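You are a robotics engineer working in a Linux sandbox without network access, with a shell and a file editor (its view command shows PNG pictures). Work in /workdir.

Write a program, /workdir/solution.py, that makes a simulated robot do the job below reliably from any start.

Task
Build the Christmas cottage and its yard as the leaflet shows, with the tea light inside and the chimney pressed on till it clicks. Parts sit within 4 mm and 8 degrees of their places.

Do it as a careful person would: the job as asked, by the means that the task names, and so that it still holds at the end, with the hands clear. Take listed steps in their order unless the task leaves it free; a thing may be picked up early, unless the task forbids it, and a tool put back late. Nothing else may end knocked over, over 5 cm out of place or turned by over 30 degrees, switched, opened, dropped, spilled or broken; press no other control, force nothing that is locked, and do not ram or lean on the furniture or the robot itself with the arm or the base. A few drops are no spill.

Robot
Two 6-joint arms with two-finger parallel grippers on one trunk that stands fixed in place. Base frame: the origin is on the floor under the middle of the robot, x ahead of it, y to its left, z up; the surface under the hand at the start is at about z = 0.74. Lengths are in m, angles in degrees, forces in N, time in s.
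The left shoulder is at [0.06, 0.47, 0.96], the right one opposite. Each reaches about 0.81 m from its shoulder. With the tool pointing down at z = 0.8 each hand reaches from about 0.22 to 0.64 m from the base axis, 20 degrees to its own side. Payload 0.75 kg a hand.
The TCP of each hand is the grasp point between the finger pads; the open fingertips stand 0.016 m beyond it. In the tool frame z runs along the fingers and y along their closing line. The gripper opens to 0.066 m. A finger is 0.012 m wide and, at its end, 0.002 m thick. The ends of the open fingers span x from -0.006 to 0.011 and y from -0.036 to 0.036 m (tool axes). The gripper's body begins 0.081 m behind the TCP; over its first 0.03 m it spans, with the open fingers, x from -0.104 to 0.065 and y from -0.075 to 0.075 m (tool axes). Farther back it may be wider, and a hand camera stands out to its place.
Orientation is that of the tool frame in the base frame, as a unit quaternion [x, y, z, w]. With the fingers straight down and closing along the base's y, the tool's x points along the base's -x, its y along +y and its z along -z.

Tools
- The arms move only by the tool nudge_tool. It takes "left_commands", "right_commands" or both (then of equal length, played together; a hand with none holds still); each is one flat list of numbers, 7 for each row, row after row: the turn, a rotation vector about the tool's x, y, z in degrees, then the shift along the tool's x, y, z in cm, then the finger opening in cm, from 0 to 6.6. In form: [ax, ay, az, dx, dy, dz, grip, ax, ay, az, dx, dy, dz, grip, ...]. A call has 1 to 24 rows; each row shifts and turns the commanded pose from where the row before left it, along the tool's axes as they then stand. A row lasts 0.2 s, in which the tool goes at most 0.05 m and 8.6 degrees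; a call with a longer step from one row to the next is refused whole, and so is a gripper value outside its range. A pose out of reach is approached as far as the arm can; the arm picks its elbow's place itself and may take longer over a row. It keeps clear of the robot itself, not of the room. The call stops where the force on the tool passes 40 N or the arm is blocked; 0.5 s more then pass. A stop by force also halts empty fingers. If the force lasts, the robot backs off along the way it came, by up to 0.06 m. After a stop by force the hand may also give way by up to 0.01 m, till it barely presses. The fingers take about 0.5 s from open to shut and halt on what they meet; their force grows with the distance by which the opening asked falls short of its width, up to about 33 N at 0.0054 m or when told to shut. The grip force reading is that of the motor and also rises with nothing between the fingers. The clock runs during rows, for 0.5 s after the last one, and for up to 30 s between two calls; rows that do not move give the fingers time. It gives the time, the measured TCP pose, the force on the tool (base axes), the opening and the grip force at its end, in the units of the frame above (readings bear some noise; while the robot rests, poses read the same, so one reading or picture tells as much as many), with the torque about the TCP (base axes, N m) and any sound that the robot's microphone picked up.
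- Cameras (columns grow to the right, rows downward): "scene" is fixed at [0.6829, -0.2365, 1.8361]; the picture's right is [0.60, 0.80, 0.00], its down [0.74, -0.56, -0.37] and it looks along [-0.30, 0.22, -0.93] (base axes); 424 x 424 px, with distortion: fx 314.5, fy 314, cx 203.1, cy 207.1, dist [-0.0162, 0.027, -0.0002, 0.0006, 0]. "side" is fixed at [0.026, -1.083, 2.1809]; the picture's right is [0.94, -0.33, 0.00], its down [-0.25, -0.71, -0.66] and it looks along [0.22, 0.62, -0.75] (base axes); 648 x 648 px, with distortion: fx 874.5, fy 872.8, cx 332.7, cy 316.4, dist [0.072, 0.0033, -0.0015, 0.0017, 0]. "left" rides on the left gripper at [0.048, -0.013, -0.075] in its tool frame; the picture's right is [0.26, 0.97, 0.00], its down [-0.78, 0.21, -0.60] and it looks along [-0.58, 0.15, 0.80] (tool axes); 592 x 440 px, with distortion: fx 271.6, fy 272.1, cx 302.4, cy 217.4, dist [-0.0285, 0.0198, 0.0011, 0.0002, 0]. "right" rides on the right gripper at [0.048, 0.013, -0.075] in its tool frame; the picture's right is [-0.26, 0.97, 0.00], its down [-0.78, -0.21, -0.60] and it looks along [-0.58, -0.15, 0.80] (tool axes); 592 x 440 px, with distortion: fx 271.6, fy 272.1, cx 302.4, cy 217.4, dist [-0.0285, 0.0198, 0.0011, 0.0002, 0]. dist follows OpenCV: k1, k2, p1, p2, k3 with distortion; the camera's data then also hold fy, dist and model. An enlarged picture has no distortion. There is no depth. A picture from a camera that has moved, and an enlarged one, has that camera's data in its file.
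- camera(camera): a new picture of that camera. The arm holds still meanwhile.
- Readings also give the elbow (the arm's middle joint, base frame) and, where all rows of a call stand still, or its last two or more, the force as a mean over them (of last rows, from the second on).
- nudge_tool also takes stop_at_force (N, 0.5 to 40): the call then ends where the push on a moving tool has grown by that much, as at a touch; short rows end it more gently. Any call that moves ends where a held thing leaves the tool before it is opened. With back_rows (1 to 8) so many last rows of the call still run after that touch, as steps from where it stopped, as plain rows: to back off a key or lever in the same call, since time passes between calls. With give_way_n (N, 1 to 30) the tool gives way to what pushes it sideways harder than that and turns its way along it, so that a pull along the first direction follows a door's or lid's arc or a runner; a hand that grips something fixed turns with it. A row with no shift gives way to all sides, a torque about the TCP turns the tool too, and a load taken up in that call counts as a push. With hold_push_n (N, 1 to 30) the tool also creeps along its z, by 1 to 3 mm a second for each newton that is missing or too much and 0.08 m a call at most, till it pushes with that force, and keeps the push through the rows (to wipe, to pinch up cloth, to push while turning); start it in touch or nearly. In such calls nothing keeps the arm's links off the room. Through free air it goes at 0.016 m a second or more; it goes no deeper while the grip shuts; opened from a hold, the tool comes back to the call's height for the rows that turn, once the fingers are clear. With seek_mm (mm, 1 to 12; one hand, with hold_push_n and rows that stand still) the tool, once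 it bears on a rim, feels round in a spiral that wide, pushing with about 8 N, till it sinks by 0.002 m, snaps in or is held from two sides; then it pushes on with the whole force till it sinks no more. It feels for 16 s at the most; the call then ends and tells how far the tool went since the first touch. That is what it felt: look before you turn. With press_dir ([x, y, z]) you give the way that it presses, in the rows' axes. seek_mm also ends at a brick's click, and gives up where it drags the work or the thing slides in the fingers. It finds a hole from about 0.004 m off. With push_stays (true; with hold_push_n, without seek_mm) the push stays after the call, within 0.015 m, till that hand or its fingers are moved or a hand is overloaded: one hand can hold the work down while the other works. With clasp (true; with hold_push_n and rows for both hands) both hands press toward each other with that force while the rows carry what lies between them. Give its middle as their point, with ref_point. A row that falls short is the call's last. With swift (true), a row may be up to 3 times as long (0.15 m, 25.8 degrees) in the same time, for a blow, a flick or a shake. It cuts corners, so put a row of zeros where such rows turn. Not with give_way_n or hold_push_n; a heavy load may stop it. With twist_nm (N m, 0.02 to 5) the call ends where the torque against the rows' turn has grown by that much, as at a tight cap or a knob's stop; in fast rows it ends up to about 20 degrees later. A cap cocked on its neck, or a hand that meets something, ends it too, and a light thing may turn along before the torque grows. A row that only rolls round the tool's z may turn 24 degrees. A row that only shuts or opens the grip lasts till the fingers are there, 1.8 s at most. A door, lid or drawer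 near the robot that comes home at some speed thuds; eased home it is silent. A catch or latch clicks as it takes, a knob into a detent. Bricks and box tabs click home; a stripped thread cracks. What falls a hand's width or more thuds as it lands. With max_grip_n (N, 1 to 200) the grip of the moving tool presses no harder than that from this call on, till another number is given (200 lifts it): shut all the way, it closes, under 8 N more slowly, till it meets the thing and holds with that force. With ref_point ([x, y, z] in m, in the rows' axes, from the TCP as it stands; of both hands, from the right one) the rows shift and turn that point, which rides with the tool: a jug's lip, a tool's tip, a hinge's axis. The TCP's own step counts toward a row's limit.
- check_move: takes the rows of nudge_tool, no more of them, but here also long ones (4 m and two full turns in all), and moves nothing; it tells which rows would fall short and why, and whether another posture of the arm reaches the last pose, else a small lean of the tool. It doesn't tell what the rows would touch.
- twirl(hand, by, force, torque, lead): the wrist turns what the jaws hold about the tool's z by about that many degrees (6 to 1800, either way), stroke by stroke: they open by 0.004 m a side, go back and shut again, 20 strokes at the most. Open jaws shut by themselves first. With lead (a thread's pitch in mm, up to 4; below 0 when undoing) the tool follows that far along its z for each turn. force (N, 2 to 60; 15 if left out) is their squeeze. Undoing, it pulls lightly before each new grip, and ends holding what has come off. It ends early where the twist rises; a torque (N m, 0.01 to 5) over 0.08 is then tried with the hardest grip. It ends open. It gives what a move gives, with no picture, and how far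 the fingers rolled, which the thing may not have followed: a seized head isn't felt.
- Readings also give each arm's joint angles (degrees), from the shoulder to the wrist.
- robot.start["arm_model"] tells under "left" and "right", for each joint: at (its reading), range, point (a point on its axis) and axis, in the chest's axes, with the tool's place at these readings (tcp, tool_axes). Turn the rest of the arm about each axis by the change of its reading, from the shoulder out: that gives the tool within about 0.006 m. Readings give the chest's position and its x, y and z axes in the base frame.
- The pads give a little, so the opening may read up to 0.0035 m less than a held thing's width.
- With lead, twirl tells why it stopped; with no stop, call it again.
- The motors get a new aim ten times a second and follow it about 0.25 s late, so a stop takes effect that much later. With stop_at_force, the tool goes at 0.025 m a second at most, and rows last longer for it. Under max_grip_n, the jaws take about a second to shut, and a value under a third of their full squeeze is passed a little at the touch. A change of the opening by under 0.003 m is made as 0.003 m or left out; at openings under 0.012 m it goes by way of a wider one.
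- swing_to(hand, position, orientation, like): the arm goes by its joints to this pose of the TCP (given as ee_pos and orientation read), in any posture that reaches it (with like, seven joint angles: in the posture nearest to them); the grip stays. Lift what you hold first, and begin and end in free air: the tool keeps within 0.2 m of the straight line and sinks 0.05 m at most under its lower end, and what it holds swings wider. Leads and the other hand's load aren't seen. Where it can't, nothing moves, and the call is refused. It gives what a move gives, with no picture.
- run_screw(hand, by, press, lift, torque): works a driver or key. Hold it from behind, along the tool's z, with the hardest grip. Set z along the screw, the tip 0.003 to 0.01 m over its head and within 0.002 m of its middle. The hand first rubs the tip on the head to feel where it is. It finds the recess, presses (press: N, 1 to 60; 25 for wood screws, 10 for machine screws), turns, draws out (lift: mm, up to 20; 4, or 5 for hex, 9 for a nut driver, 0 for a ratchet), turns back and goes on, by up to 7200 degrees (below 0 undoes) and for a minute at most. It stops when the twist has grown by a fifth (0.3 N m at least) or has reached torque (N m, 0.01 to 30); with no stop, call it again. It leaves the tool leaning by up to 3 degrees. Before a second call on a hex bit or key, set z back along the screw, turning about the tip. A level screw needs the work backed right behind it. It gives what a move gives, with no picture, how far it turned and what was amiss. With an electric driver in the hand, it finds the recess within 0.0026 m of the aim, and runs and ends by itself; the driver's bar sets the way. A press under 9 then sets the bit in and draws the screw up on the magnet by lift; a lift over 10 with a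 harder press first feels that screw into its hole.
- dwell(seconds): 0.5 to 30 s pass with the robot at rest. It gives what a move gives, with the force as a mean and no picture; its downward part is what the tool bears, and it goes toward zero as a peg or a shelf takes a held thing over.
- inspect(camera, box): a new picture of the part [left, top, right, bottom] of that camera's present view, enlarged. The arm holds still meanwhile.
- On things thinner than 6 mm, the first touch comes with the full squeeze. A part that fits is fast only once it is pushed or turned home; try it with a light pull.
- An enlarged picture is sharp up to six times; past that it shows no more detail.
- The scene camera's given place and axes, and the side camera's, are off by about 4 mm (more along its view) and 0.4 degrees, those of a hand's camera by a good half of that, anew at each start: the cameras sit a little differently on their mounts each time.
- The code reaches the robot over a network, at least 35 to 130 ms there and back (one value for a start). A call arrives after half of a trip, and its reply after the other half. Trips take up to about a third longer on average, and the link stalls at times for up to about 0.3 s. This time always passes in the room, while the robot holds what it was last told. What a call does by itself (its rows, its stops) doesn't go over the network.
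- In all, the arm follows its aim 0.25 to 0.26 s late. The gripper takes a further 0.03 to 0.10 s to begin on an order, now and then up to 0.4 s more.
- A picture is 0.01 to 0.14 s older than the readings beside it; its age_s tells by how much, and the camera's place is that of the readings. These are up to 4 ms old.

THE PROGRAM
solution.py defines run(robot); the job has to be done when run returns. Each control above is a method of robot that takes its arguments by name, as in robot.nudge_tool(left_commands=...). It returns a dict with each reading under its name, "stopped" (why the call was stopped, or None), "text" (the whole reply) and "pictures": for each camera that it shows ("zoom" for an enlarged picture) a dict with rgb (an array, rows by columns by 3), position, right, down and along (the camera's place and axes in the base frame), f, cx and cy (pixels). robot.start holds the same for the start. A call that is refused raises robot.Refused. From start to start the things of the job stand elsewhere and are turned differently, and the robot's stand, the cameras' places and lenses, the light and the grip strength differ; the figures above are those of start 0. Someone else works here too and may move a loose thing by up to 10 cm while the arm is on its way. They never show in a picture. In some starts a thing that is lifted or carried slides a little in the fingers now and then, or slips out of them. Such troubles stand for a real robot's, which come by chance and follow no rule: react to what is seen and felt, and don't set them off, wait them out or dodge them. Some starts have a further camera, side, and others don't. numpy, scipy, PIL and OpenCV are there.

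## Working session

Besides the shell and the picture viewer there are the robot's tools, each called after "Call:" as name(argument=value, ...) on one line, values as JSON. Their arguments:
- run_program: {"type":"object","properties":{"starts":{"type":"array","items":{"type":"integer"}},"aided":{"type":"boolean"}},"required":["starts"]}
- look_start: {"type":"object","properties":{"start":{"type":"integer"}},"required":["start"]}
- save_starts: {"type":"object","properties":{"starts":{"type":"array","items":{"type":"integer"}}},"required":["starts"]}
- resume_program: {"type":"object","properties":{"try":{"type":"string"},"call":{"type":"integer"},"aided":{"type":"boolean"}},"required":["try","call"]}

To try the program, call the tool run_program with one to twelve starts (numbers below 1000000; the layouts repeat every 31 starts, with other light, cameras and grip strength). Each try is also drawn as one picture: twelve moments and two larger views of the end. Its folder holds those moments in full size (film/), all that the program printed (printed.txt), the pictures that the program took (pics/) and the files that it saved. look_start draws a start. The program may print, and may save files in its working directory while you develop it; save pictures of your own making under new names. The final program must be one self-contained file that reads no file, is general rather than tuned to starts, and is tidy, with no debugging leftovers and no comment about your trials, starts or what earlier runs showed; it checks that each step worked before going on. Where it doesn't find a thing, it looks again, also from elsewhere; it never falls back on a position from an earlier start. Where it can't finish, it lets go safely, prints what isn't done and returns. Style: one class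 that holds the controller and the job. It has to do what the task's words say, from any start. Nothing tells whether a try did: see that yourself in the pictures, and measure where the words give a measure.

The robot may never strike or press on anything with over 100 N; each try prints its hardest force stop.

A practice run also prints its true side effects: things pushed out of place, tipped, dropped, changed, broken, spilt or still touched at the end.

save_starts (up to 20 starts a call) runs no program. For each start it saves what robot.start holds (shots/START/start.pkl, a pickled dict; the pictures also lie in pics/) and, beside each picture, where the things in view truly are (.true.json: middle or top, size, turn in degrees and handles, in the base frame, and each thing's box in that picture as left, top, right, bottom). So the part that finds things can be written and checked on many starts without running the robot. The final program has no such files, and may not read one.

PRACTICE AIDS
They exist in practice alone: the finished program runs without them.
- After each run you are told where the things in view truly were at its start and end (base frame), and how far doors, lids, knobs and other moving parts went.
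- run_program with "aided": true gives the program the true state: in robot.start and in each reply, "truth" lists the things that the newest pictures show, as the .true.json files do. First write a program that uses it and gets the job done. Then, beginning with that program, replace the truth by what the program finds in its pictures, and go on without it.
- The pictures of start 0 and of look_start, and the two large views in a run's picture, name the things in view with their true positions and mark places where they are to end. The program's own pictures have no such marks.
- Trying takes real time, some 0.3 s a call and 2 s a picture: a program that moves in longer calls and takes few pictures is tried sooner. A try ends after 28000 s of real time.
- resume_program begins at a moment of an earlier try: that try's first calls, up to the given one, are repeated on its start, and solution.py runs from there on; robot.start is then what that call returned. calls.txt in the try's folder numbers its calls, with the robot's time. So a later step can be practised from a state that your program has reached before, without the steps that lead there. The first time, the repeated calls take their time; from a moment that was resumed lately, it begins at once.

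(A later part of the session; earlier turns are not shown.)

```bash
cd /workdir && cat src/e_plan.py
```

```text
    # ------------------------------------------------------------ planning ways

    def partner(self, arm):
        return next(other for other in self.arms.values() if other is not arm)

    def strain(self, arm, tool):
        """How awkward a posture is: infinite where the arm can't take it."""
        joints = self.joints_to(arm, tool)
        if joints is None or np.any(joints < JOINT_LOW + 6 * DEG) or np.any(joints > JOINT_HIGH - 6 * DEG):
            return np.inf
        _, _, elbow, roll, wrist, _ = joints / DEG
        if elbow < 26 or wrist < 12 or abs(roll) > 120:
            return np.inf
        return (max(55 - elbow, 0) / 20) ** 2 + (max(35 - wrist, 0) / 20) ** 2

    def bulk(self, arm, tool):
        """The arm with its load, were its tool there."""
        load = [thing(arm.load.kind, tool @ arm.load.hold)] if arm.load else []
        return arm_things(arm.hand, tool, max(arm.opening, arm.grip)) + load

    def obstacles(self, arm):
        other = self.partner(arm)
        return self.others(arm.load) + arm_things(other.hand, other.tool, other.opening)

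    def passable(self, arm, path, margin):
        """Whether a path keeps a margin from everything; near its ends the margin is less."""
        obstacles, tools = self.obstacles(arm), [self.true_tool(arm, joints) for joints in path]
        gone = np.cumsum([0] + [norm(twist_between(*pair) * [1, 1, 1, 0.12, 0.12, 0.12]) for pair in zip(tools, tools[1:])])
        ends = [max(gap(self.bulk(arm, tool), obstacles, margin), 0) - 3 * MM for tool in (tools[0], tools[-1])]
        needed = np.minimum(margin, np.minimum(ends[0] + 8 * margin * gone, ends[1] + 8 * margin * (gone[-1] - gone)))
        return all(gap(self.bulk(arm, tool), obstacles, need) >= need for tool, need in zip(tools, needed) if need > 0)

    def raised(self, arm, path, height):
        """A path led on up to a height, drawn in toward the shoulder as far as the reach demands."""
        tool, path = self.true_tool(arm, path[-1]), list(path)
        inward = unit((shoulder(arm.hand) - tool[:3, 3]) * [1, 1, 0])
        while tool[2, 3] < height:
            options = [shifted(tool, 0.02 * Z + inward * step) for step in np.arange(0, 0.05, 0.004)]
            tool = next((option for option in options if self.strain(arm, option) < np.inf), None)
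            if tool is None:
                break
            path.append(self.joints_to(arm, tool))
        return path

    def exits(self, arm, tool, margin):
        """Short straight paths from a pose to where the arm can rise freely; the last of them stays where it is."""
        for shift in [0 * Z] + [distance * way for distance in (0.03, 0.06, 0.1) for way in (-tool[:3, 2], -X, X, -Y, Y)]:
            stages = [shifted(tool, share * shift) for share in np.linspace(0, 1, 1 + round(norm(shift) / 0.01))]
            if all(self.strain(arm, stage) < np.inf for stage in stages[1:]):
                path = [self.joints_to(arm, stage) for stage in stages]
                if self.passable(arm, self.raised(arm, path, stages[-1][2, 3] + 0.09), margin):
                    yield path
        yield [self.joints_to(arm, tool)]

    def route(self, arm, goal, margin):
        """A free path of the joints to a pose of the tool, or None."""
        def joined(first, second):
            for detour, height in product(([], [self.joints_to(arm, self.rest_pose(arm))]), (0, 0.88, 0.93, 0.98, 1.03, 1.08)):
                path, last = self.raised(arm, first, height), self.raised(arm, second, height)[::-1]
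                for joints in detour + last[:1]:
                    span = joints - path[-1]
                    count = int(max(norm(span[:3]) / (3 * DEG), norm(span[3:]) / (6 * DEG))) + 1
                    path += [path[-1] + span * (index + 1) / count for index in range(count)]
                if self.passable(arm, path + last[1:], margin):
                    return path[1:] + last[1:]
            return None

        path = joined([arm.joints], [self.joints_to(arm, goal)])
        for ends in () if path else product(islice(self.exits(arm, arm.tool, margin), 2), islice(self.exits(arm, goal, margin), 1)):
            path = path or joined(*ends)
        return path

    def rest_pose(self, arm):
        return pose(DOWN, [0.25, 0.36 * SIDE[arm.hand], 1.04])

    def travel(self, arm, goal, alone=False, room=()):
        """Takes the tool to a pose. The other arm makes way if it is near the path, or near these further poses."""
        if self.joints_to(arm, goal) is None:
            raise Trouble("a place is out of reach")
        other = self.partner(arm)
        path = self.route(arm, goal, 0.025)
        if not alone and (not path or any(gap(self.bulk(arm, tool), self.bulk(other, other.tool), 0.03) < 0.03
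                                          for tool in (goal, *room))):
            if not self.withdraw(other) and self.withdraw(arm):
                self.withdraw(other)
            path = self.route(arm, goal, 0.025)
        for margin in (0.02, 0.012, 0.005):
            path = path or self.route(arm, goal, margin)
        if not path:
            raise Trouble("there is no free way")
        if self.follow(arm, path, rest=2)["stopped"]:
            raise Trouble("the arm was stopped on its way")

    def withdraw(self, arm):
        """Takes an arm out of the way; tells whether that worked."""
        with suppress(Trouble):
            self.travel(arm, self.rest_pose(arm), alone=True)
            return True
        return False

    def settle(self, arm, goal, slack, tries=4):
        """Corrects the tool till its pads are within some slack of their goal."""
        for _ in range(tries):
            error = lever(arm.tool[:3, :3] @ PADS) @ twist_between(arm.tool, goal)
            if norm(error[:3]) < slack and norm(error[3:]) < 1.5 * DEG:
                break
            self.move(arm, goal)

    def viewpoints(self, arm, items, target, distance, axis=None, busy=(), elevation=35):
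        """Poses from which a hand sees some things, if it can be along a level axis, each with its cost."""
        rows = np.vstack([np.c_[carry(item.pose, item.shape.patches[::4, :3]), item.shape.patches[::4, 3:6] @ item.pose[:3, :3].T]
                          for item in items])
        choices, views = [], []
        for azimuth in range(0, 360, 15):
            askew = 0 if axis is None else 2 * (1 - abs(turn(Z * azimuth * DEG)[:, 0] @ unit(axis * [1, 1, 0])))
            for slope in (25, 35, 47, 60):
                for scale in (1, 1.3, 1.6, 2):
                    tool = eye_pose(arm, target, distance * scale, slope, azimuth)
                    choices.append((self.strain(arm, tool) + askew + ((slope - elevation) / 35) ** 2 + 2 * (scale - 1), tool))
        others = self.others(*map(self.things.get, {item.name for item in items})) + list(busy)
        for cost, tool in sorted(choices, key=lambda choice: choice[0]):
            if cost >= min([view.cost + 1.5 for view in views] + [12]):
                break
            if gap(arm_things(arm.hand, tool, WIDE), others + items, 0.03) >= 0.03:
                eye = (tool @ arm.lens)[:3, 3]
                rays = rows[:, :3] - eye
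                weight = np.maximum(-(unit(rays) * rows[:, 3:]).sum(1), 0) / (0.02 + norm(rows[:, :3] - target))
                hidden = np.average(cast(others, eye, unit(rays))[0] < norm(rays) - 2 * MM, weights=weight + 1e-12)
                views.append(Record(arm=arm, tool=tool, cost=cost + 6 * hidden))
        return views

    def watch_from(self, views, alone=False):
        """Takes a hand to the best of these viewpoints to which there is a way. Gives its arm, or None."""
        for view in sorted(views, key=lambda view: view.cost)[:8]:
            if not alone or self.route(view.arm, view.tool, 0.02):
                view.arm.grip = WIDE
                self.travel(view.arm, view.tool, alone)
                return view.arm
        return None

    # ------------------------------------------------------------ planning grips

    def held_grip(self, item):
        return altered(item.grip, pose=inverse(item.hold))

    def easiest(self, arm, item, frames, grip, rise, bound=np.inf):
        """Of several poses of a part, the one that is easiest to reach with this grip, as a link of a plan, or None.

        Where the open fingers have no room, a narrower opening is tried.
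        """
        obstacles, best = self.others(item), None
        tools = [(frame, frame @ grip.pose) for frame in frames]
        choices = [(self.strain(arm, tool) + (1 + tool[2, 2]) + 4 * tool[2, 1] ** 2, frame, tool)
                   for frame, tool in tools if tool[2, 2] < (0.2 if item.holder else 0.05) and abs(tool[2, 1]) < 0.5]
        for effort, frame, tool in sorted(choices, key=lambda choice: choice[0]):
            if effort >= bound:
                break
            effort += self.strain(arm, shifted(tool, rise * Z))
            for cost, opening in ((effort, grip.opening), (effort + 1, grip.width + 9 * MM), (effort + 4, grip.width + 4.5 * MM)):
                for height in (0.003 if item.holder else 0, 0.015, 0.04):
                    if cost < bound:
                        pieces = arm_things(arm.hand, shifted(tool, height * Z), opening)
                        far = gap(pieces[2:], obstacles + [moved(item, frame)], 0.03)
                        near = min(gap(pieces[:2], obstacles, 0.007), 2 * gap(pieces[:2], [moved(item, frame)], 0.004)) if far > 0.008 else 0
                        cost += (1 - near / 0.007) ** 2 + 2 * (1 - far / 0.03) ** 2 if near > 0.001 else np.inf
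                if cost < bound:
                    bound, best = cost, Record(arm=arm, grip=grip, frame=frame, opening=opening, cost=cost)
        return best

    def free_places(self, item, around, margin):
        """Upright poses of a part on level ground and away from other things, those nearest to a point first."""
        table, supports = self.fixed[0].shape.solids[0], self.supports()
        places, rim = TABLE_GRID[::4, ::4].reshape(-1, 3), item.shape.radius + margin / 2
        places = places[np.all((places > table.low + rim)[:, :2] & (places < table.high - rim)[:, :2], 1)]
        heights = ground(supports, places[:, None] + lattice((X, 1), (Y, 1)) * item.shape.radius)
        places = np.c_[places[:, :2], heights[:, 0]][np.ptp(heights, axis=1) < MM]
        for place in places[np.argsort(norm(places[:, :2] - around[:2]))]:
            probe = [moved(item, pose(None, place + (0.004 - item.shape.skin[:, 2].min()) * Z))]
            if gap(probe, supports, 0.003) >= 0.003 and gap(probe, self.others(item, *supports), margin) >= margin:
                yield shifted(probe[0].pose, -0.004 * Z)

    def stopovers(self, item):
        """Where a part can be stood to be taken anew, on level ground or in a free hole: what bears it, and its pose."""
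        if item.kind in FLAT_FOOTED:
            spots = [carry(self.things["base"].pose, -0.06 * Y), [0.3, -0.05], [0.3, 0.05], [0.42, 0], [0.36, -0.25], [0.36, 0.25]]
            return [(None, frame) for around in spots for frame in islice(self.free_places(item, np.array(around), 0.02), 1)]
        holes = [(self.things[name], self.things[name].pose @ flat(*spot)) for name, spots in
                 (("base", YARD_HOLES), ("board", BOARD_HOLES)) for spot in spots.values() if item.kind in spots]
        return [(board, frame) for board, frame in holes if norm(frame[:3, 3] - item.pose[:3, 3]) > 0.01
                and gap([moved(item, frame)], self.others(item, board, self.fixed[0]), 0.005) >= 0.005]

    def meeting(self, item, giver, taker):
        """How one hand can pass a part to the other: the cost, the part's pose and both grips, or None."""
        def hand(link, grip, back, opening):
            pieces = arm_things(link.arm.hand, backed(grip, back), opening)
            return pieces[:3] + pieces[4:]

        second, choices = taker.grip.pose, []
        for spin in range(0, 360, 30 if PARTS[item.kind].round else 360):
            first = flat(0, 0, 0, spin) @ giver.grip.pose
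            room = 0.015 * (first[:3, 2] @ second[:3, 2] < 0.55)
            for back in (0, 0.015, 0.035):
                if room > 0.004:
                    room = gap(hand(giver, first, 0, giver.grip.width), hand(taker, second, back, taker.grip.opening), room)
                if room > 0.004:
                    room = gap(hand(giver, first, back, giver.grip.opening), hand(taker, second, 0, taker.grip.width), room)
            if room > 0.004:
                choices.append((4 * (1 - room / 0.015) ** 2, first))
        best, obstacles = None, self.others(item)
        for cramp, first in sorted(choices, key=lambda choice: choice[0])[:3]:
            pairs = ((giver.arm, first), (taker.arm, second))
            merit = sum(ATTITUDES @ grip[:3, 2] @ [0.25, -0.5 * SIDE[arm.hand], -0.83] for arm, grip in pairs)
            for attitude in ATTITUDES[np.argsort(-merit)[:25]]:
                for place in ((0.33, 0, 1.0), (0.28, 0, 0.93), (0.4, 0, 1.05), (0.33, -0.15, 0.98), (0.33, 0.15, 1.02)):
                    frame = pose(attitude, place - attitude @ item.shape.middle)
                    cost = cramp + sum(self.strain(arm, backed(frame @ grip, back)) for arm, grip in pairs for back in (0, 0.06))
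                    if cost < (best.cost - 0.1 if best else np.inf):
                        bodies = [arm_things(arm.hand, frame @ grip, WIDE) for arm, grip in pairs]
                        if (gap(bodies[0] + bodies[1] + [moved(item, frame)], obstacles, 0.03) >= 0.03
                                and gap(bodies[0][2:], bodies[1][2:], 0.025) >= 0.025):
                            best = Record(cost=cost, frame=frame, hold=inverse(first), grip=taker.grip)
        return best

    def plan(self, item, goals, rise, final=True):
        """The next step in taking a part to one of some poses, or None.

        That is one grip for the whole way, or the first of some grips by the hands in turn, or a grip with which
        the part is stood somewhere else and taken anew. A hold that is gentle or has failed counts as worse.
        Unless the goal is final, any last grip will do.
        """
        def risk(grip):
            return (10 / grip.squeeze) ** 2 + 1.5 * item.faults.count(grip.rank)

        kind, arms, care = PARTS[item.kind], list(self.arms.values()), 1 if final else 0.1
        grips = sorted((altered(grip, cost=grip.cost + risk(grip)) for grip in kind.grips), key=lambda grip: grip.cost)
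        held = item.holder and Record(arm=item.holder, cost=0, grip=self.held_grip(item))
        choices = [(arm, grip) for grip in grips for arm in arms]
        source = Record(frames=ways_round(item.pose, kind.turns if kind.round else 1), rise=0.04, links={})
        goal, meetings = Record(frames=goals, rise=rise, links={}), {}

        def link(place, arm, grip):
            if held and place is source:
                return held
            if (arm.hand, id(grip)) not in place.links:
                place.links[arm.hand, id(grip)] = self.easiest(arm, item, place.frames, grip, place.rise, 12)
            return place.links[arm.hand, id(grip)]

        def direct(first, second, weight, best):
            for arm, grip in [(held.arm, held.grip)] if held and first is source else choices:
                cost = weight * grip.cost
                start = cost < best.cost and link(first, arm, grip)
                end = start and cost + start.cost < best.cost and link(second, arm, grip)
                if end and cost + start.cost + end.cost < best.cost:
                    best = Record(start=start, end=end, meeting=None, stopover=False, cost=cost + start.cost + end.cost)
            return best

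        def passing(giver, taker):
            if (id(giver), id(taker)) not in meetings:
                meetings[id(giver), id(taker)] = self.meeting(item, giver, taker)
            return meetings[id(giver), id(taker)]

        best = direct(source, goal, care, Record(start=None, cost=np.inf))
        if best.start and (held or best.cost < HANDOVER_COST + 1):
            return best
        starts = [held] if held else list(filter(None, (link(source, *choice) for choice in choices)))
        ends = list(filter(None, (link(goal, arm, grip) for arm, grip in choices if starts and care * grip.cost < 6)))
        for board, frame in self.stopovers(item) if ends and final else ():
            stop, toll = Record(frames=ways_round(frame, 12), rise=0.04, links={}), STOPOVER_COST + 2 * bool(board)
            there = direct(source, stop, 1 if board else 0.2, Record(start=None, cost=best.cost - toll))
            onward = there.start and direct(stop, goal, care, Record(start=None, cost=best.cost - toll - there.cost))
            if onward and onward.start:
                best = altered(there, stopover=True, board=board, cost=toll + there.cost + onward.cost)
        chains = [(start, end) for start in starts for end in ends if start.arm is not end.arm]
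        aids = {arm.hand: [Record(arm=self.partner(arm), grip=grip) for grip in grips if abs(grip.pose[2, 2]) < 0.6]
                for arm in arms}
        chains += [(start, aid, end) for start in sorted(starts, key=lambda start: start.cost + risk(start.grip))[:14]
                   for end in sorted((end for end in ends if end.arm is start.arm), key=lambda end: end.cost + end.grip.cost)[:3]
                   for aid in aids[start.arm.hand]]
        costs = [links[0].cost + sum(HANDOVER_COST + risk(giver.grip) for giver in links[:-1]) + links[-1].cost
                 + care * links[-1].grip.cost for links in chains]
        for cost, links in sorted(zip(costs, chains), key=lambda chain: chain[0]):
            if cost > best.cost - (0.5 if len(links) == 2 else 3) or len(meetings) > 3000:
                break
            for giver, taker in zip(links, links[1:]):
                cost = cost + passing(giver, taker).cost if cost < best.cost and passing(giver, taker) else np.inf
            if cost < best.cost:
                best = Record(start=links[0], end=links[-1], meeting=passing(*links[:2]), stopover=False, cost=cost)
        return best if best.start else None
```

```bash
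cd /workdir && cat src/g_handle.py
```

```text
    # ------------------------------------------------------------ handling a part

    def confirm(self, arms, focus, close=None):
        """Looks, and gives up the step if a thing of the focus is not where it should be."""
        for name in self.look(arms, focus, close):
            if not self.things[name].holder:
                self.things[name].sure = False
            raise Trouble(f"the {name} is not where it was expected")

    def close_on(self, arm, item, grip):
        """Shuts the fingers on a part, which they centre between them."""
        middle = pose(None, PADS)
        off = twist_between(middle, inverse(arm.tool) @ item.pose @ grip.pose @ middle) * [1, 0, 1, 0, 1, 0]
        self.set_grip(arm, 0, max_grip_n=grip.squeeze)
        self.log("closed", item.name, arm.opening * 1e3, grip.width * 1e3, off * U)
        if not max(grip.width - 0.009, 0.0012) < arm.opening < grip.width + 0.006:
            item.faults.append(grip.rank)
            self.set_grip(arm, grip.opening)
            return False
        if item.holder:
            item.holder.load = None
        item.hold, item.holder, item.grip, item.parent = twisted(middle, off) @ inverse(grip.pose @ middle), arm, grip, None
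        arm.load, item.done = item, False
        self.refresh()
        self.rebind(item, self.slopes(None, 0 * Z), spread_of(0.2, 0.5))
        self.unsettle(item, 1.2)
        return True

    def reach_for(self, item, link, back=Z):
        """Takes the open fingers round a part, from above or from another direction."""
        arm, within = link.arm, link.grip.pose
        arm.grip, item.pose = link.opening, link.frame
        try:
            self.travel(arm, shifted(item.pose @ within, 0.045 * back), room=[item.pose @ within])
        except Trouble:
            item.faults.append(link.grip.rank)
            raise
        self.confirm([arm], [item.parent, item] if item.parent else [item], skin_of(item))
        self.move(arm, shifted(item.pose @ within, 0.016 * back), pace=0.015)
        self.move(arm, shifted(item.pose @ within, 0.006 * back), pace=0.01)
        self.move(arm, item.pose @ within, pace=0.006)
        self.settle(arm, item.pose @ within, 1.8 * MM, 2)

    def take(self, item, link, back=Z):
        """Grips a part and lifts it."""
        arm, parent = link.arm, item.parent
        self.reach_for(item, link, back)
        if parent:
            self.unsettle(parent, 2)
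        if not self.close_on(arm, item, altered(link.grip, opening=link.opening)):
            item.sure = False
            raise Trouble(f"the fingers missed the {item.name}")
        self.move(arm, shifted(arm.tool, 0.02 * Z), pace=0.008, rest=0, free=False)
        housed = parent is self.things["base"]
        self.move(arm, shifted(arm.tool, max(0.025, housed * PARTS[item.kind].entry) * Z), pace=0.015, rest=2)

    def scoop(self, item):
        """Takes a fallen wall by an edge under which a finger has room; it comes straight between the fingers as they rise."""
        body, up, obstacles = item.shape.solids[0], Y * np.sign(item.pose[2, 1]), self.others()
        opening, best = 0.03, Record(cost=np.inf)

        def edge_grip(point, inward, side, lean, offset):
            rotation = turn(np.cross(up, inward) * lean * DEG) @ np.c_[np.cross(side * up, inward), side * up, inward]
            return pose(rotation, point - rotation @ [PADS[0], -side * offset, 0.007])

        for plane in body.planes[np.abs(body.planes[:, 1]) < 0.5]:
            ends = body.corners[(body.corners @ plane[:3] + plane[3] > -0.1 * MM) & (body.corners @ up < 0)]
            for share, side, lean, arm in product((0.2, 0.35, 0.5, 0.65, 0.8), (1, -1), range(0, 56, 5), self.arms.values()):
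                edge = ([share, 1 - share] @ ends, -plane[:3], side)
                tool = item.pose @ edge_grip(*edge, lean, opening / 2 - 0.003)
                cost = sum(self.strain(arm, stage) for stage in (tool, backed(tool, 0.045), shifted(tool, 0.09 * Z)))
                cost += (lean / 25) ** 2 + 2 * abs(share - 0.5) - plane[2]
                stages = (arm_things(arm.hand, backed(tool, back), opening) for back in (0, 0.02, 0.045))
                if cost < best.cost and all(gap(pieces[:2], obstacles, MM) >= MM and gap(pieces[2:], obstacles, 0.008) >= 0.008
                                            for pieces in stages):
                    best = Record(cost=cost, arm=arm, frame=item.pose, opening=opening, straight=edge_grip(*edge, 0, 0.002),
                                  grip=Record(pose=inverse(item.pose) @ tool, width=0.01, rank=-1, squeeze=FULL_SQUEEZE))
        if best.cost == np.inf:
            raise Trouble(f"no finger gets under the {item.name}")
        self.log("SCOOP", best.arm.hand, best.cost, best.straight[:3, 3] * 1e3, (item.pose @ best.grip.pose)[:3, 2], item.pose[:3, 1])
        self.take(item, best, -(item.pose @ best.grip.pose)[:3, 2])
        item.hold, item.grip = inverse(best.straight), altered(PARTS[item.kind].grips[0], rank=-1)
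        self.move(best.arm, shifted(best.arm.tool, 0.045 * Z), pace=0.015, rest=2)
        self.unsettle(item, 3)
        self.look([best.arm], [item], skin_of(item))

    def hand_over(self, item, meeting):
        """Passes the held part to the other hand."""
        giver, taker, opening = item.holder, self.partner(item.holder), item.grip.opening
        item.hold = meeting.hold
        self.travel(giver, meeting.frame @ inverse(item.hold))
        taker.grip = meeting.grip.opening
        self.travel(taker, backed(item.pose @ meeting.grip.pose, 0.06), alone=True)
        self.unsettle(item, 2)
        self.confirm([giver, taker], [item], skin_of(item))
        self.move(taker, backed(item.pose @ meeting.grip.pose, 0.025), pace=0.015)
        self.look([taker], [item])
        self.move(taker, backed(item.pose @ meeting.grip.pose, 0.008), pace=0.01)
        self.move(taker, item.pose @ meeting.grip.pose, pace=0.006)
        self.settle(taker, item.pose @ meeting.grip.pose, 1.5 * MM, 3)
        passed = self.close_on(taker, item, meeting.grip)
        if passed:
            self.set_grip(giver, opening)
        leaving = giver if passed else taker
        self.move(leaving, backed(leaving.tool, 0.06), pace=0.015, rest=2)
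        if not passed:
            raise Trouble(f"the other hand missed the {item.name}")
        self.confirm([giver, taker], [item], skin_of(item))

    def fit_in(self, item, parent, link):
        """Sets the held part into its seat and lets it go. The other hand watches."""
        arm, helper, entry = item.holder, self.partner(item.holder), PARTS[item.kind].entry
        spot, base = inverse(parent.pose) @ link.frame, self.things["base"]
        bearers = [base, parent] if parent.name == "roof" else [parent]
        feet = item.shape.skin[item.shape.skin[:, 2] < item.shape.skin[:, 2].min() + MM]
        wide = np.ptp(feet[:, 0]) > 0.05 and item.kind not in FLAT_FOOTED

        def over(height, aside=0 * Z):
            return shifted(parent.pose @ spot, height * Z + aside) @ inverse(item.hold)

        def error():
            return twist_between(parent.pose @ spot, item.pose)

        def entered():
            heights = (carry(item.pose, feet) - carry(parent.pose @ spot, feet))[:, 2]
            return error()[2] < max(entry - 0.0035, 0.0025) and (item.kind in FLAT_FOOTED or heights.max() < entry - 0.002)

        def look(close=False, size=0):
            mouth = carry(shifted(parent.pose @ spot, entry * Z), item.shape.skin[item.shape.skin[:, 2] < 0.02])
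            for bearer in bearers:
                self.unsettle(bearer, min(size, 0.7))
            self.unsettle(item, size)
            self.confirm(watchers, bearers + [item], np.vstack([mouth, skin_of(item)]) if close else None)

        self.travel(arm, over(entry + 0.03), room=[over(0)])
        busy = [piece for height in (0, entry + 0.03) for piece in arm_things(arm.hand, over(height), link.opening)]
        views = self.viewpoints(helper, [moved(item, shifted(link.frame, height * Z)) for height in (entry, 0)],
                                link.frame[:3, 3] + (entry + feet[0, 2]) * Z, 0.2, over(0)[:3, 1], busy)
        watchers = [helper, arm] if self.watch_from(views, alone=True) else [arm]
        look(size=2)
        link = self.easiest(arm, item, [parent.pose @ spot], self.held_grip(item), entry + 0.01)
        if not link:
            raise Trouble(f"the {item.name} sits badly in the fingers")
        drift = 0 * Z
        for attempt in range(12):
            closing = unit(arm.tool[:3, 1] * [1, 1, 0])
            aside = np.sqrt(max(attempt - 2, 0)) * MM * (1.2 * np.cos(2.4 * attempt) * np.cross(Z, closing)
                                                         + 0.7 * np.sin(2.4 * attempt) * closing)
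            self.move(arm, over(entry + 0.013), pace=0.01, rest=2)
            if attempt % 4 == 0:
                look(close=True)
            for height in (0.008, 0.003):
                self.move(arm, over(entry + height, aside - drift), pace=0.005)
            self.log("hover", error() * U)
            self.move(arm, over(entry - 0.0015, aside - drift), pace=0.003, free=False)
            self.log("touch", error() * U)
            drift += 0.25 * (error()[:3] - aside) * [1, 1, 0]
            self.press(arm, arm.aim, 4, -0.5 * MM * Z)
            self.log("press", error() * U, 4)
            depth = (entry - error()[2]) / MM
            if (1.8 < depth < 4.5 if wide else depth > 1.2 and not entered()) and norm(error()[:2]) < 1.8 * MM + norm(aside):
                self.press(arm, arm.aim, 2.5, -2.5 * MM * Z)
                self.log("press", error() * U, 10)
            sunk = entered()
            if sunk and wide:
                look(size=1.5)
                self.log("level", error() * U)
            if entered() and self.lower(arm, over, error, look) or self.fast(item):
                break
            self.move(arm, shifted(arm.tool, (entry + 0.02 - error()[2]) * Z), pace=0.008, rest=0, free=False)
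            if sunk or attempt % 4 == 1:
                look(size=1)
        else:
            raise Trouble(f"the {item.name} doesn't go in")
        self.let_go(arm, link.opening, parent)
        for bearer in bearers:
            self.unsettle(bearer, 1)
        self.confirm(watchers, bearers + [item], skin_of(item))
        self.log("RESULT", item.name, error() * U)

    def lower(self, arm, over, error, look):
        """Lowers a part that has begun to go in; tells whether it got down to its seat."""
        kind = PARTS[arm.load.kind]
        jams, enough = 0, (0.0015, 0.004, 0.005) if kind.round else (0.0015, 0.002, kind.entry / 4)
        while jams < 3:
            height = error()[2] - 0.012 if error()[2] > 0.016 else -0.002 - 0.0015 * jams
            self.move(arm, over(height), pace=0.006, free=False)
            self.log("lower", height * 1e3, error() * U)
            if height < 0 or error()[2] > height + 0.004:
                look(size=0.7)
                self.log("lowered", error() * U)
                if error()[2] < enough[jams]:
                    return True
                if norm(error()[3:]) > 5 * DEG and not kind.round:
                    break
                jams += 1
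        return False

    def fast(self, item):
        """Whether this is the chimney, and it has clicked onto the roof."""
        return self.clicked and item is self.things["chimney"]

    def press_home(self, item, roof):
        """Presses the chimney down with the shut fingers, ever harder, till it is heard to click."""
        top, roof.done = item.shape.skin[:, 2].max(), False
        grips = [Record(pose=grip_pose(Z * (top + 0.006), 0, 0, tilt), width=0, opening=0.006) for tilt in (0, 15, -15, 30, -30, 45, -45)]
        links = [self.easiest(arm, item, ways_round(item.pose, 24), grip, 0.04) for arm in self.arms.values() for grip in grips]
        if not any(links):
            raise Trouble(f"the {item.name} can't be pressed")
        link = min(filter(None, links), key=lambda link: link.cost - 40 * (link.frame @ link.grip.pose)[2, 2] ** 2)
        arm, within = link.arm, inverse(item.pose) @ link.frame @ link.grip.pose
        arm.grip = 0.04
        self.travel(arm, shifted(item.pose @ within, 0.035 * Z), room=[item.pose @ within])
        self.confirm([arm], [self.things["base"], item], skin_of(item))
        arm.grip = 0.004
        for height in (0.01, 0, -0.007):
            self.move(arm, shifted(item.pose @ within, height * Z), pace=0.006, free=height >= 0)
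        start, shift = arm.aim, 0 * Z
        for force in (5, 10, 15, 20, 25, 29):
            shift += (item.pose @ within - arm.tool)[:3, 3] * [1, 1, 0]
            reply = self.press(arm, start, force, shift)
            self.log("home", force, (inverse(item.pose) @ arm.tool @ inverse(within))[:3, 3] * 1e3, reply[arm.hand + "_ft_force"])
            if self.clicked or reply["stopped"] or carry(arm.tool, 0.017 * Z)[2] < item.pose[2, 3] + top - 0.01:
                break
        self.press(arm, start, 0, 0 * Z)
        arm.grip = 0.04
        self.move(arm, shifted(item.pose @ within, 0.035 * Z), pace=0.012, rest=2, free=False)
        self.check_roof(arm)

    def check_roof(self, arm):
        """Looks where the base, the roof and the chimney are, after the hand has been at them."""
        focus = [self.things[name] for name in ("base", "roof", "chimney")]
        for item in focus:
            self.unsettle(item, 1.5)
        self.confirm([arm], focus, skin_of(focus[1]))
        self.log("HOME", difference("roof", focus[0].pose @ flat(0, 35, 62), focus[1].pose) * U, difference("chimney", focus[1].pose @ flat(0, 0, 60.5), focus[2].pose) * U)

    def slide_roof(self, roof, base, spot):
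        """Slides the roof back along its ridge, by the chimney that is fast on it."""
        chimney = self.things["chimney"]
        plan = self.plan_for(chimney, chimney.pose)
        if not plan:
            raise Trouble("the roof can't be set straight")
        arm = plan.start.arm
        self.reach_for(chimney, plan.start)
        shift = (base.pose @ spot - roof.pose)[:3, 3] * [1, 1, 0]
        off = (chimney.pose @ plan.start.grip.pose - arm.tool)[:3, 3] @ arm.tool[:3, 1]
        goal = shifted(arm.tool, shift + off * arm.tool[:3, 1] + MM * Z)
        self.set_grip(arm, 0, max_grip_n=10)
        self.move(arm, goal, pace=0.004)
        self.settle(arm, goal, 0.8 * MM, 3)
        self.log("SLIDE", shift * 1e3, twist_between(goal, arm.tool) * U)
        self.relocate(roof, shifted(roof.pose, shift), SEATED, base)
        self.set_grip(arm, plan.start.opening)
        self.move(arm, shifted(arm.tool, 0.045 * Z), pace=0.012, rest=2)
        self.check_roof(arm)

    def set_down(self, item, link):
        """Puts the held part down on level ground."""
        arm = item.holder
        self.travel(arm, shifted(link.frame, 0.04 * Z) @ inverse(item.hold), room=[link.frame @ inverse(item.hold)])
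        self.unsettle(item, 2)
        self.look([arm], [item], skin_of(item))
        for height in (0.012, -0.001):
            self.move(arm, shifted(link.frame, height * Z) @ inverse(item.hold), pace=0.006, free=height > 0)
        self.let_go(arm, link.opening)
        self.confirm([arm], [item], skin_of(item))

    def release(self, arm):
        """Lowers the held part where it is, till it or the hand is about to touch something, and lets it go."""
        tool = arm.tool
        while gap(self.bulk(arm, tool), self.obstacles(arm), 0.003) >= 0.003 and self.strain(arm, tool) < np.inf:
            tool = shifted(tool, -0.003 * Z)
        self.move(arm, tool, pace=0.01)
        self.let_go(arm, arm.load.grip.opening)

    def let_go(self, arm, opening, parent=None):
        """Opens the fingers and draws them up, clear of the part."""
        item = self.unload(arm, spread_of(1.5, 2), parent)
        self.set_grip(arm, opening)
        rise = skin_of(item)[:, 2].max() - carry(arm.tool, PADS)[2] + 0.025
        self.move(arm, shifted(arm.tool, min(rise, 0.04) * Z), pace=0.012, rest=2)
```

```bash
cd /workdir && cat src/h_job.py
```

```text
    # ------------------------------------------------------------ the job

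    def seated(self, item, parent, spot, slack=0):
        """Whether a part is in its place. The roof, which no hole guides, is judged more strictly."""
        error, slack = difference(item.kind, parent.pose @ spot, item.pose), slack + (2 if item.kind == "roof" else 3) * MM
        return not item.holder and norm(error[:2]) < slack and abs(error[2]) < 3.5 * MM and norm(error[3:]) < 6 * DEG

    def plan_for(self, item, seat):
        return self.plan(item, ways_round(seat, PARTS[item.kind].turns), PARTS[item.kind].entry + 0.02)

    def plan_aside(self, item):
        """A plan that takes a part away from the base, to stand or lie there."""
        for around in ([0.45, -0.5], [0.45, -0.3], [0.4, 0.4], [0.3, -0.3], [0.3, 0.3]):
            for place in islice(self.free_places(item, np.array(around), 0.04), 1):
                level, goals = skin_of(moved(item, place))[:, 2].min(), ways_round(place, 12) * (item.kind in FLAT_FOOTED)
                for yaw in range(0, 360, 30) if item.kind not in ("tea light", "roof") else ():
                    for frame in ways_round(flat(0, 0, 0, yaw) @ pose(turn(X * (104 if "tree" in item.kind else 92) * DEG)), 4):
                        lying = moved(item, frame)
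                        goals.append(shifted(frame, np.r_[(place[:3, 3] - middle_of(lying))[:2], level - skin_of(lying)[:, 2].min()]))
                plan = self.plan(item, goals, 0.04, final=False)
                if plan:
                    return plan
        return None

    def bring(self, item, planner):
        """Gets a part into the hand that can take it to its goal, and gives the last link of the plan, if there is one."""
        for _ in range(8):
            plan = planner()
            if not plan and (item.holder or item.kind not in PANELS or item.pose[2, 2] > 0.98):
                return None
            if not plan:
                self.scoop(item)
            elif not item.holder:
                self.take(item, plan.start)
            elif plan.meeting:
                self.hand_over(item, plan.meeting)
            elif not plan.stopover:
                return plan.end
            elif plan.board:
                self.fit_in(item, plan.board, plan.end)
            else:
                self.set_down(item, plan.end)
        raise Trouble(f"the {item.name} doesn't get into a useful grip")

    def recover(self):
        """After some trouble: takes the hands up out of the work, and makes sure of the robot's command."""
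        for arm in self.arms.values():
            if self.fast(arm.load):
                self.let_go(arm, arm.load.grip.opening, self.things["roof"])
            if gap(self.bulk(arm, arm.tool), self.others(arm.load), 0.015) < 0.015 or not arm.synced:
                path = self.raised(arm, next(self.exits(arm, arm.tool, 0.008)), arm.tool[2, 3] + 0.05)
                self.follow(arm, path[1:] or path, 0.015, free=False)
            if not arm.synced:
                self.swing(arm, tool_at(arm.hand, arm.joints))

    def persist(self, step, *arguments):
        """Tries a step till it says that it is done; a board that has been lost is found again first."""
        reason = "it doesn't stay done"
        for _ in range(TRIES):
            try:
                for board in map(self.things.get, BOARDS):
                    for index in range(len(OUTLOOKS)):
                        if not board.sure:
                            self.find_board(board, self.outlook(index))
                if step(*arguments):
                    return
            except Trouble as trouble:
                reason = trouble
                self.log("TROUBLE", trouble)
                self.recover()
                self.doubt()
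        raise Trouble(reason)

    def build(self, name, parent, spot):
        """Does one step of the leaflet; tells whether the part is now in its place."""
        item, parent = self.things[name], self.things[parent]
        self.empty_hands(item)
        self.locate(parent)
        if self.fast(item):
            self.put(item, parent.pose @ spot, SEATED, parent)
            item.sure = True
        self.locate(item)
        if not self.seated(item, parent, spot):
            if name == "roof" and self.clicked and self.seated(item, parent, spot, 0.013):
                self.slide_roof(item, parent, spot)
            elif link := self.bring(item, lambda: self.plan_for(item, parent.pose @ spot)):
                self.fit_in(item, parent, link)
            else:
                self.make_room(item, parent.pose @ spot)
        if name == "chimney" and not self.clicked and self.seated(item, parent, spot):
            self.press_home(item, parent)
        item.done = self.seated(item, parent, spot) and (name != "chimney" or self.clicked)
        if item.done:
            self.put(item, item.pose, SEATED, parent)
        return item.done

    def lay_aside(self, item):
        """Puts a part out of the way."""
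        self.empty_hands(item)
        self.locate(item)
        self.log("ASIDE", item.name)
        link = self.bring(item, lambda: self.plan_aside(item))
        if not link:
            item.sure = bool(item.holder)
            raise Trouble(f"no grip gets hold of the {item.name}")
        self.set_down(item, link)
        return True

    def empty_hands(self, kept=None):
        """Puts down whatever else a hand still holds."""
        for arm in self.arms.values():
            if arm.load and arm.load is not kept:
                self.lay_aside(arm.load)
        return True

    def make_room(self, item, seat):
        """For a part that can't be taken to its seat: lays aside a neighbour that hinders it, or else the part itself."""
        for other in map(self.things.get, LOOSE + ("snowman", "lamp")):
            if not (item.holder or other is item or other.done) and gap([other], [item, moved(item, seat)], 0.09) < 0.09:
                frame, other.pose = other.pose, NOWHERE
                hinders, other.pose = self.plan_for(item, seat), frame
                if hinders:
                    return self.lay_aside(other)
        return self.lay_aside(item)

    def hemmed_in(self, shift):
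        """The loose parts that the cottage would put out of reach before their turn, were the base slid by that much."""
        base, room, items = self.things["base"], self.fixed, []
        home, base.pose = base.pose, shifted(base.pose, shift)
        seats, built = {"base": base.pose}, []
        for name, parent, spot in STEPS:
            item, seats[name] = self.things[name], seats[parent] @ spot
            if name in LOOSE[1:] and gap([item], built + [base], 0.1) < 0.1:
                self.fixed = room + built
                plan = self.plan_for(item, seats[name])
                if not plan or plan.start.cost > 5:
                    items.append(item)
            built.append(thing(item.kind, seats[name]))
        self.fixed, base.pose = room, home
        return items

    def in_the_way(self, shift, items):
        """Those of these things that the base would come too near, were it slid by that much."""
        base = self.things["base"]
        swept = [moved(base, shifted(base.pose, share * shift)) for share in (1, 0.75, 0.5, 0.25)]
        return (item for item in items if gap(swept, [item], 0.012) < np.clip(gap([base], [item], 0.012) - 2 * MM, -5 * MM, 0.01))

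    def best_shift(self, names):
        """The shift that takes the base past these things, as near as can be to where both hands reach all of it."""
        base, table = self.things["base"], self.fixed[0].shape.solids[0]
        near = table.low[0] - 0.02 + base.pose[0, 3] - skin_of(base)[:, 0].min()
        ideal = np.array([max(near, 0.375), 0.04, base.pose[2, 3]]) - base.pose[:3, 3]
        shifts = sorted(ideal + lattice((0.01 * X, 20), (0.01 * Y, 12)), key=lambda shift: norm((shift - ideal) * [1.5, 1, 1]))
        return next((shift for shift in shifts
                     if shift[0] >= ideal[0] and not any(self.in_the_way(shift, map(self.things.get, names)))), 0 * Z)

    def clear_way(self):
        """Lays aside the loose parts that lean on the base, keep it from being slid, or would be hemmed in by it."""
        loose = [self.things[name] for name in LOOSE]
        for item in loose[1:]:
            with suppress(Trouble):
                self.locate(item)
        shift, free = self.best_shift(BOARDS[1:] + LOOSE), self.best_shift(BOARDS[1:])
        shift = free if norm(free - shift) > 0.025 else shift * (norm(shift) > 0.025)
        leaning = [item for item in loose[1:] if gap([self.things["base"]], [item], 0.003) < 0.003]
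        for item in {item.name: item for item in (*leaning, *self.in_the_way(shift, loose), *self.hemmed_in(shift))}.values():
            if self.plan_aside(item):
                with suppress(Trouble):
                    self.persist(self.lay_aside, item)

    def draw_base(self):
        """Slides the base by its ring a stroke toward where both hands reach all of it; tells whether it was there already."""
        self.empty_hands()
        base, shift = self.things["base"], self.best_shift(BOARDS[1:] + LOOSE)
        self.log("drag", base.pose[:3, 3], shift)
        if norm(shift) < 0.025:
            return True
        shift = shift / np.ceil(norm(shift) / 0.07)
        ring = shifted(base.pose @ flat(0, 35), -0.003 * unit(shift))
        choices = [(self.strain(arm, tool) + self.strain(arm, shifted(tool, shift)) + ((tilt - 15) / 25) ** 2
                    + 3 * norm(np.cross(tool[:3, 1], unit(shift))) ** 2, arm, tool)
                   for arm in self.arms.values() for spin in range(0, 360, 15) for tilt in (0, 15, 30, 45)
                   for tool in [ring @ grip_pose(Z * 5 * MM * np.sin(tilt * DEG), 0, spin, tilt)]]
        cost, arm, tool = next((choice for choice in sorted(choices, key=lambda choice: choice[0]) if all(
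            gap(arm_things(choice[1].hand, shifted(choice[2], share * shift), WIDE), self.others(base, self.fixed[0]), 0.01) >= 0.01
            for share in (0, 0.5, 1))), (np.inf, None, None))
        if cost == np.inf:
            return True
        within, arm.grip = inverse(base.pose) @ tool, WIDE
        self.travel(arm, shifted(tool, 0.05 * Z), room=[tool, shifted(tool, shift)])
        self.confirm([arm], [base])
        self.move(arm, shifted(base.pose @ within, 0.015 * Z), pace=0.015)
        self.move(arm, shifted(base.pose @ within, 0.005 * Z), pace=0.01)
        self.move(arm, shifted(base.pose @ within, -0.001 * Z), pace=0.005, free=False)
        self.set_grip(arm, 0, max_grip_n=FULL_SQUEEZE)
        for item in map(self.things.get, LOOSE):
            item.sure &= gap([base], [item], 0.012) >= 0.012
        start = arm.tool
        self.log("ring", arm.opening * 1e3)
        if arm.opening > 0.04:
            low = shifted(start, -0.003 * Z)
            self.follow(arm, self.line(arm, low, shifted(low, shift + 0.008 * unit(shift)), 0.01), 0.012, free=False)
            self.relocate(base, shifted(base.pose, (arm.tool - start)[:3, 3] * [1, 1, 0]), ROUGHLY)
        self.set_grip(arm, WIDE)
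        self.move(arm, shifted(arm.tool, 0.08 * Z), rest=2)
        self.confirm([arm], [base])
        return False

    def review(self):
        """Looks the whole work over from both sides, and notes which parts don't show in their places."""
        base, shares = self.things["base"], {}
        parts = self.family(base)[1:]
        for arm in self.arms.values():
            if self.watch_from(self.viewpoints(arm, self.family(base), base.pose[:3, 3] + 0.03 * Z, 0.3, elevation=50)):
                for item in parts:
                    self.unsettle(item, 1)
                for name, share in self.observe(self.enlarge(self.shoot(arm.hand), skin_of(base)), self.family(base)).items():
                    shares[name] = max(share, shares.get(name, 0))
        for name, parent, spot in STEPS:
            item = self.things[name]
            self.log("REVIEW", name, shares.get(name, -1.0), difference(item.kind, self.things[parent].pose @ spot, item.pose) * U)
            item.sure = shares.get(name, 1) > 0.4
            item.done = item.sure and self.seated(item, self.things[parent], spot)
        return True

    def assemble(self):
        self.survey()
        self.log("SURVEYED")
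        for _ in range(2):
            self.clear_way()
            with suppress(Trouble):
                self.persist(self.draw_base)
        for _ in range(2):
            for due in accumulate(LEAFLET):
                for step in self.left_of(due):
                    with suppress(Trouble):
                        self.persist(self.build, *step)
                for step in self.left_of(due):
                    self.persist(self.build, *step)
            self.persist(self.review)
            if not self.left_of(STEPS):
                break

    def left_of(self, steps):
        return [step for step in steps if step[0] not in self.things or not self.things[step[0]].done]

    def finish(self):
        """Puts down what the hands still hold, and takes them clear."""
        with suppress(Trouble):
            self.persist(self.empty_hands)
        for arm in self.arms.values():
            if arm.load:
                with suppress(Trouble):
                    self.release(arm)
        for arm in [*self.arms.values()] * 2:
            self.withdraw(arm)

    def work(self):
        try:
            self.assemble()
        except (Trouble, self.robot.Refused) as trouble:
            print(f"Stopped: {trouble}.")
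        self.finish()
        missing = [name for name, _, _ in self.left_of(STEPS)]
        print(f"Not in place: {', '.join(missing)}." if missing else "The cottage and its yard are built.")
```

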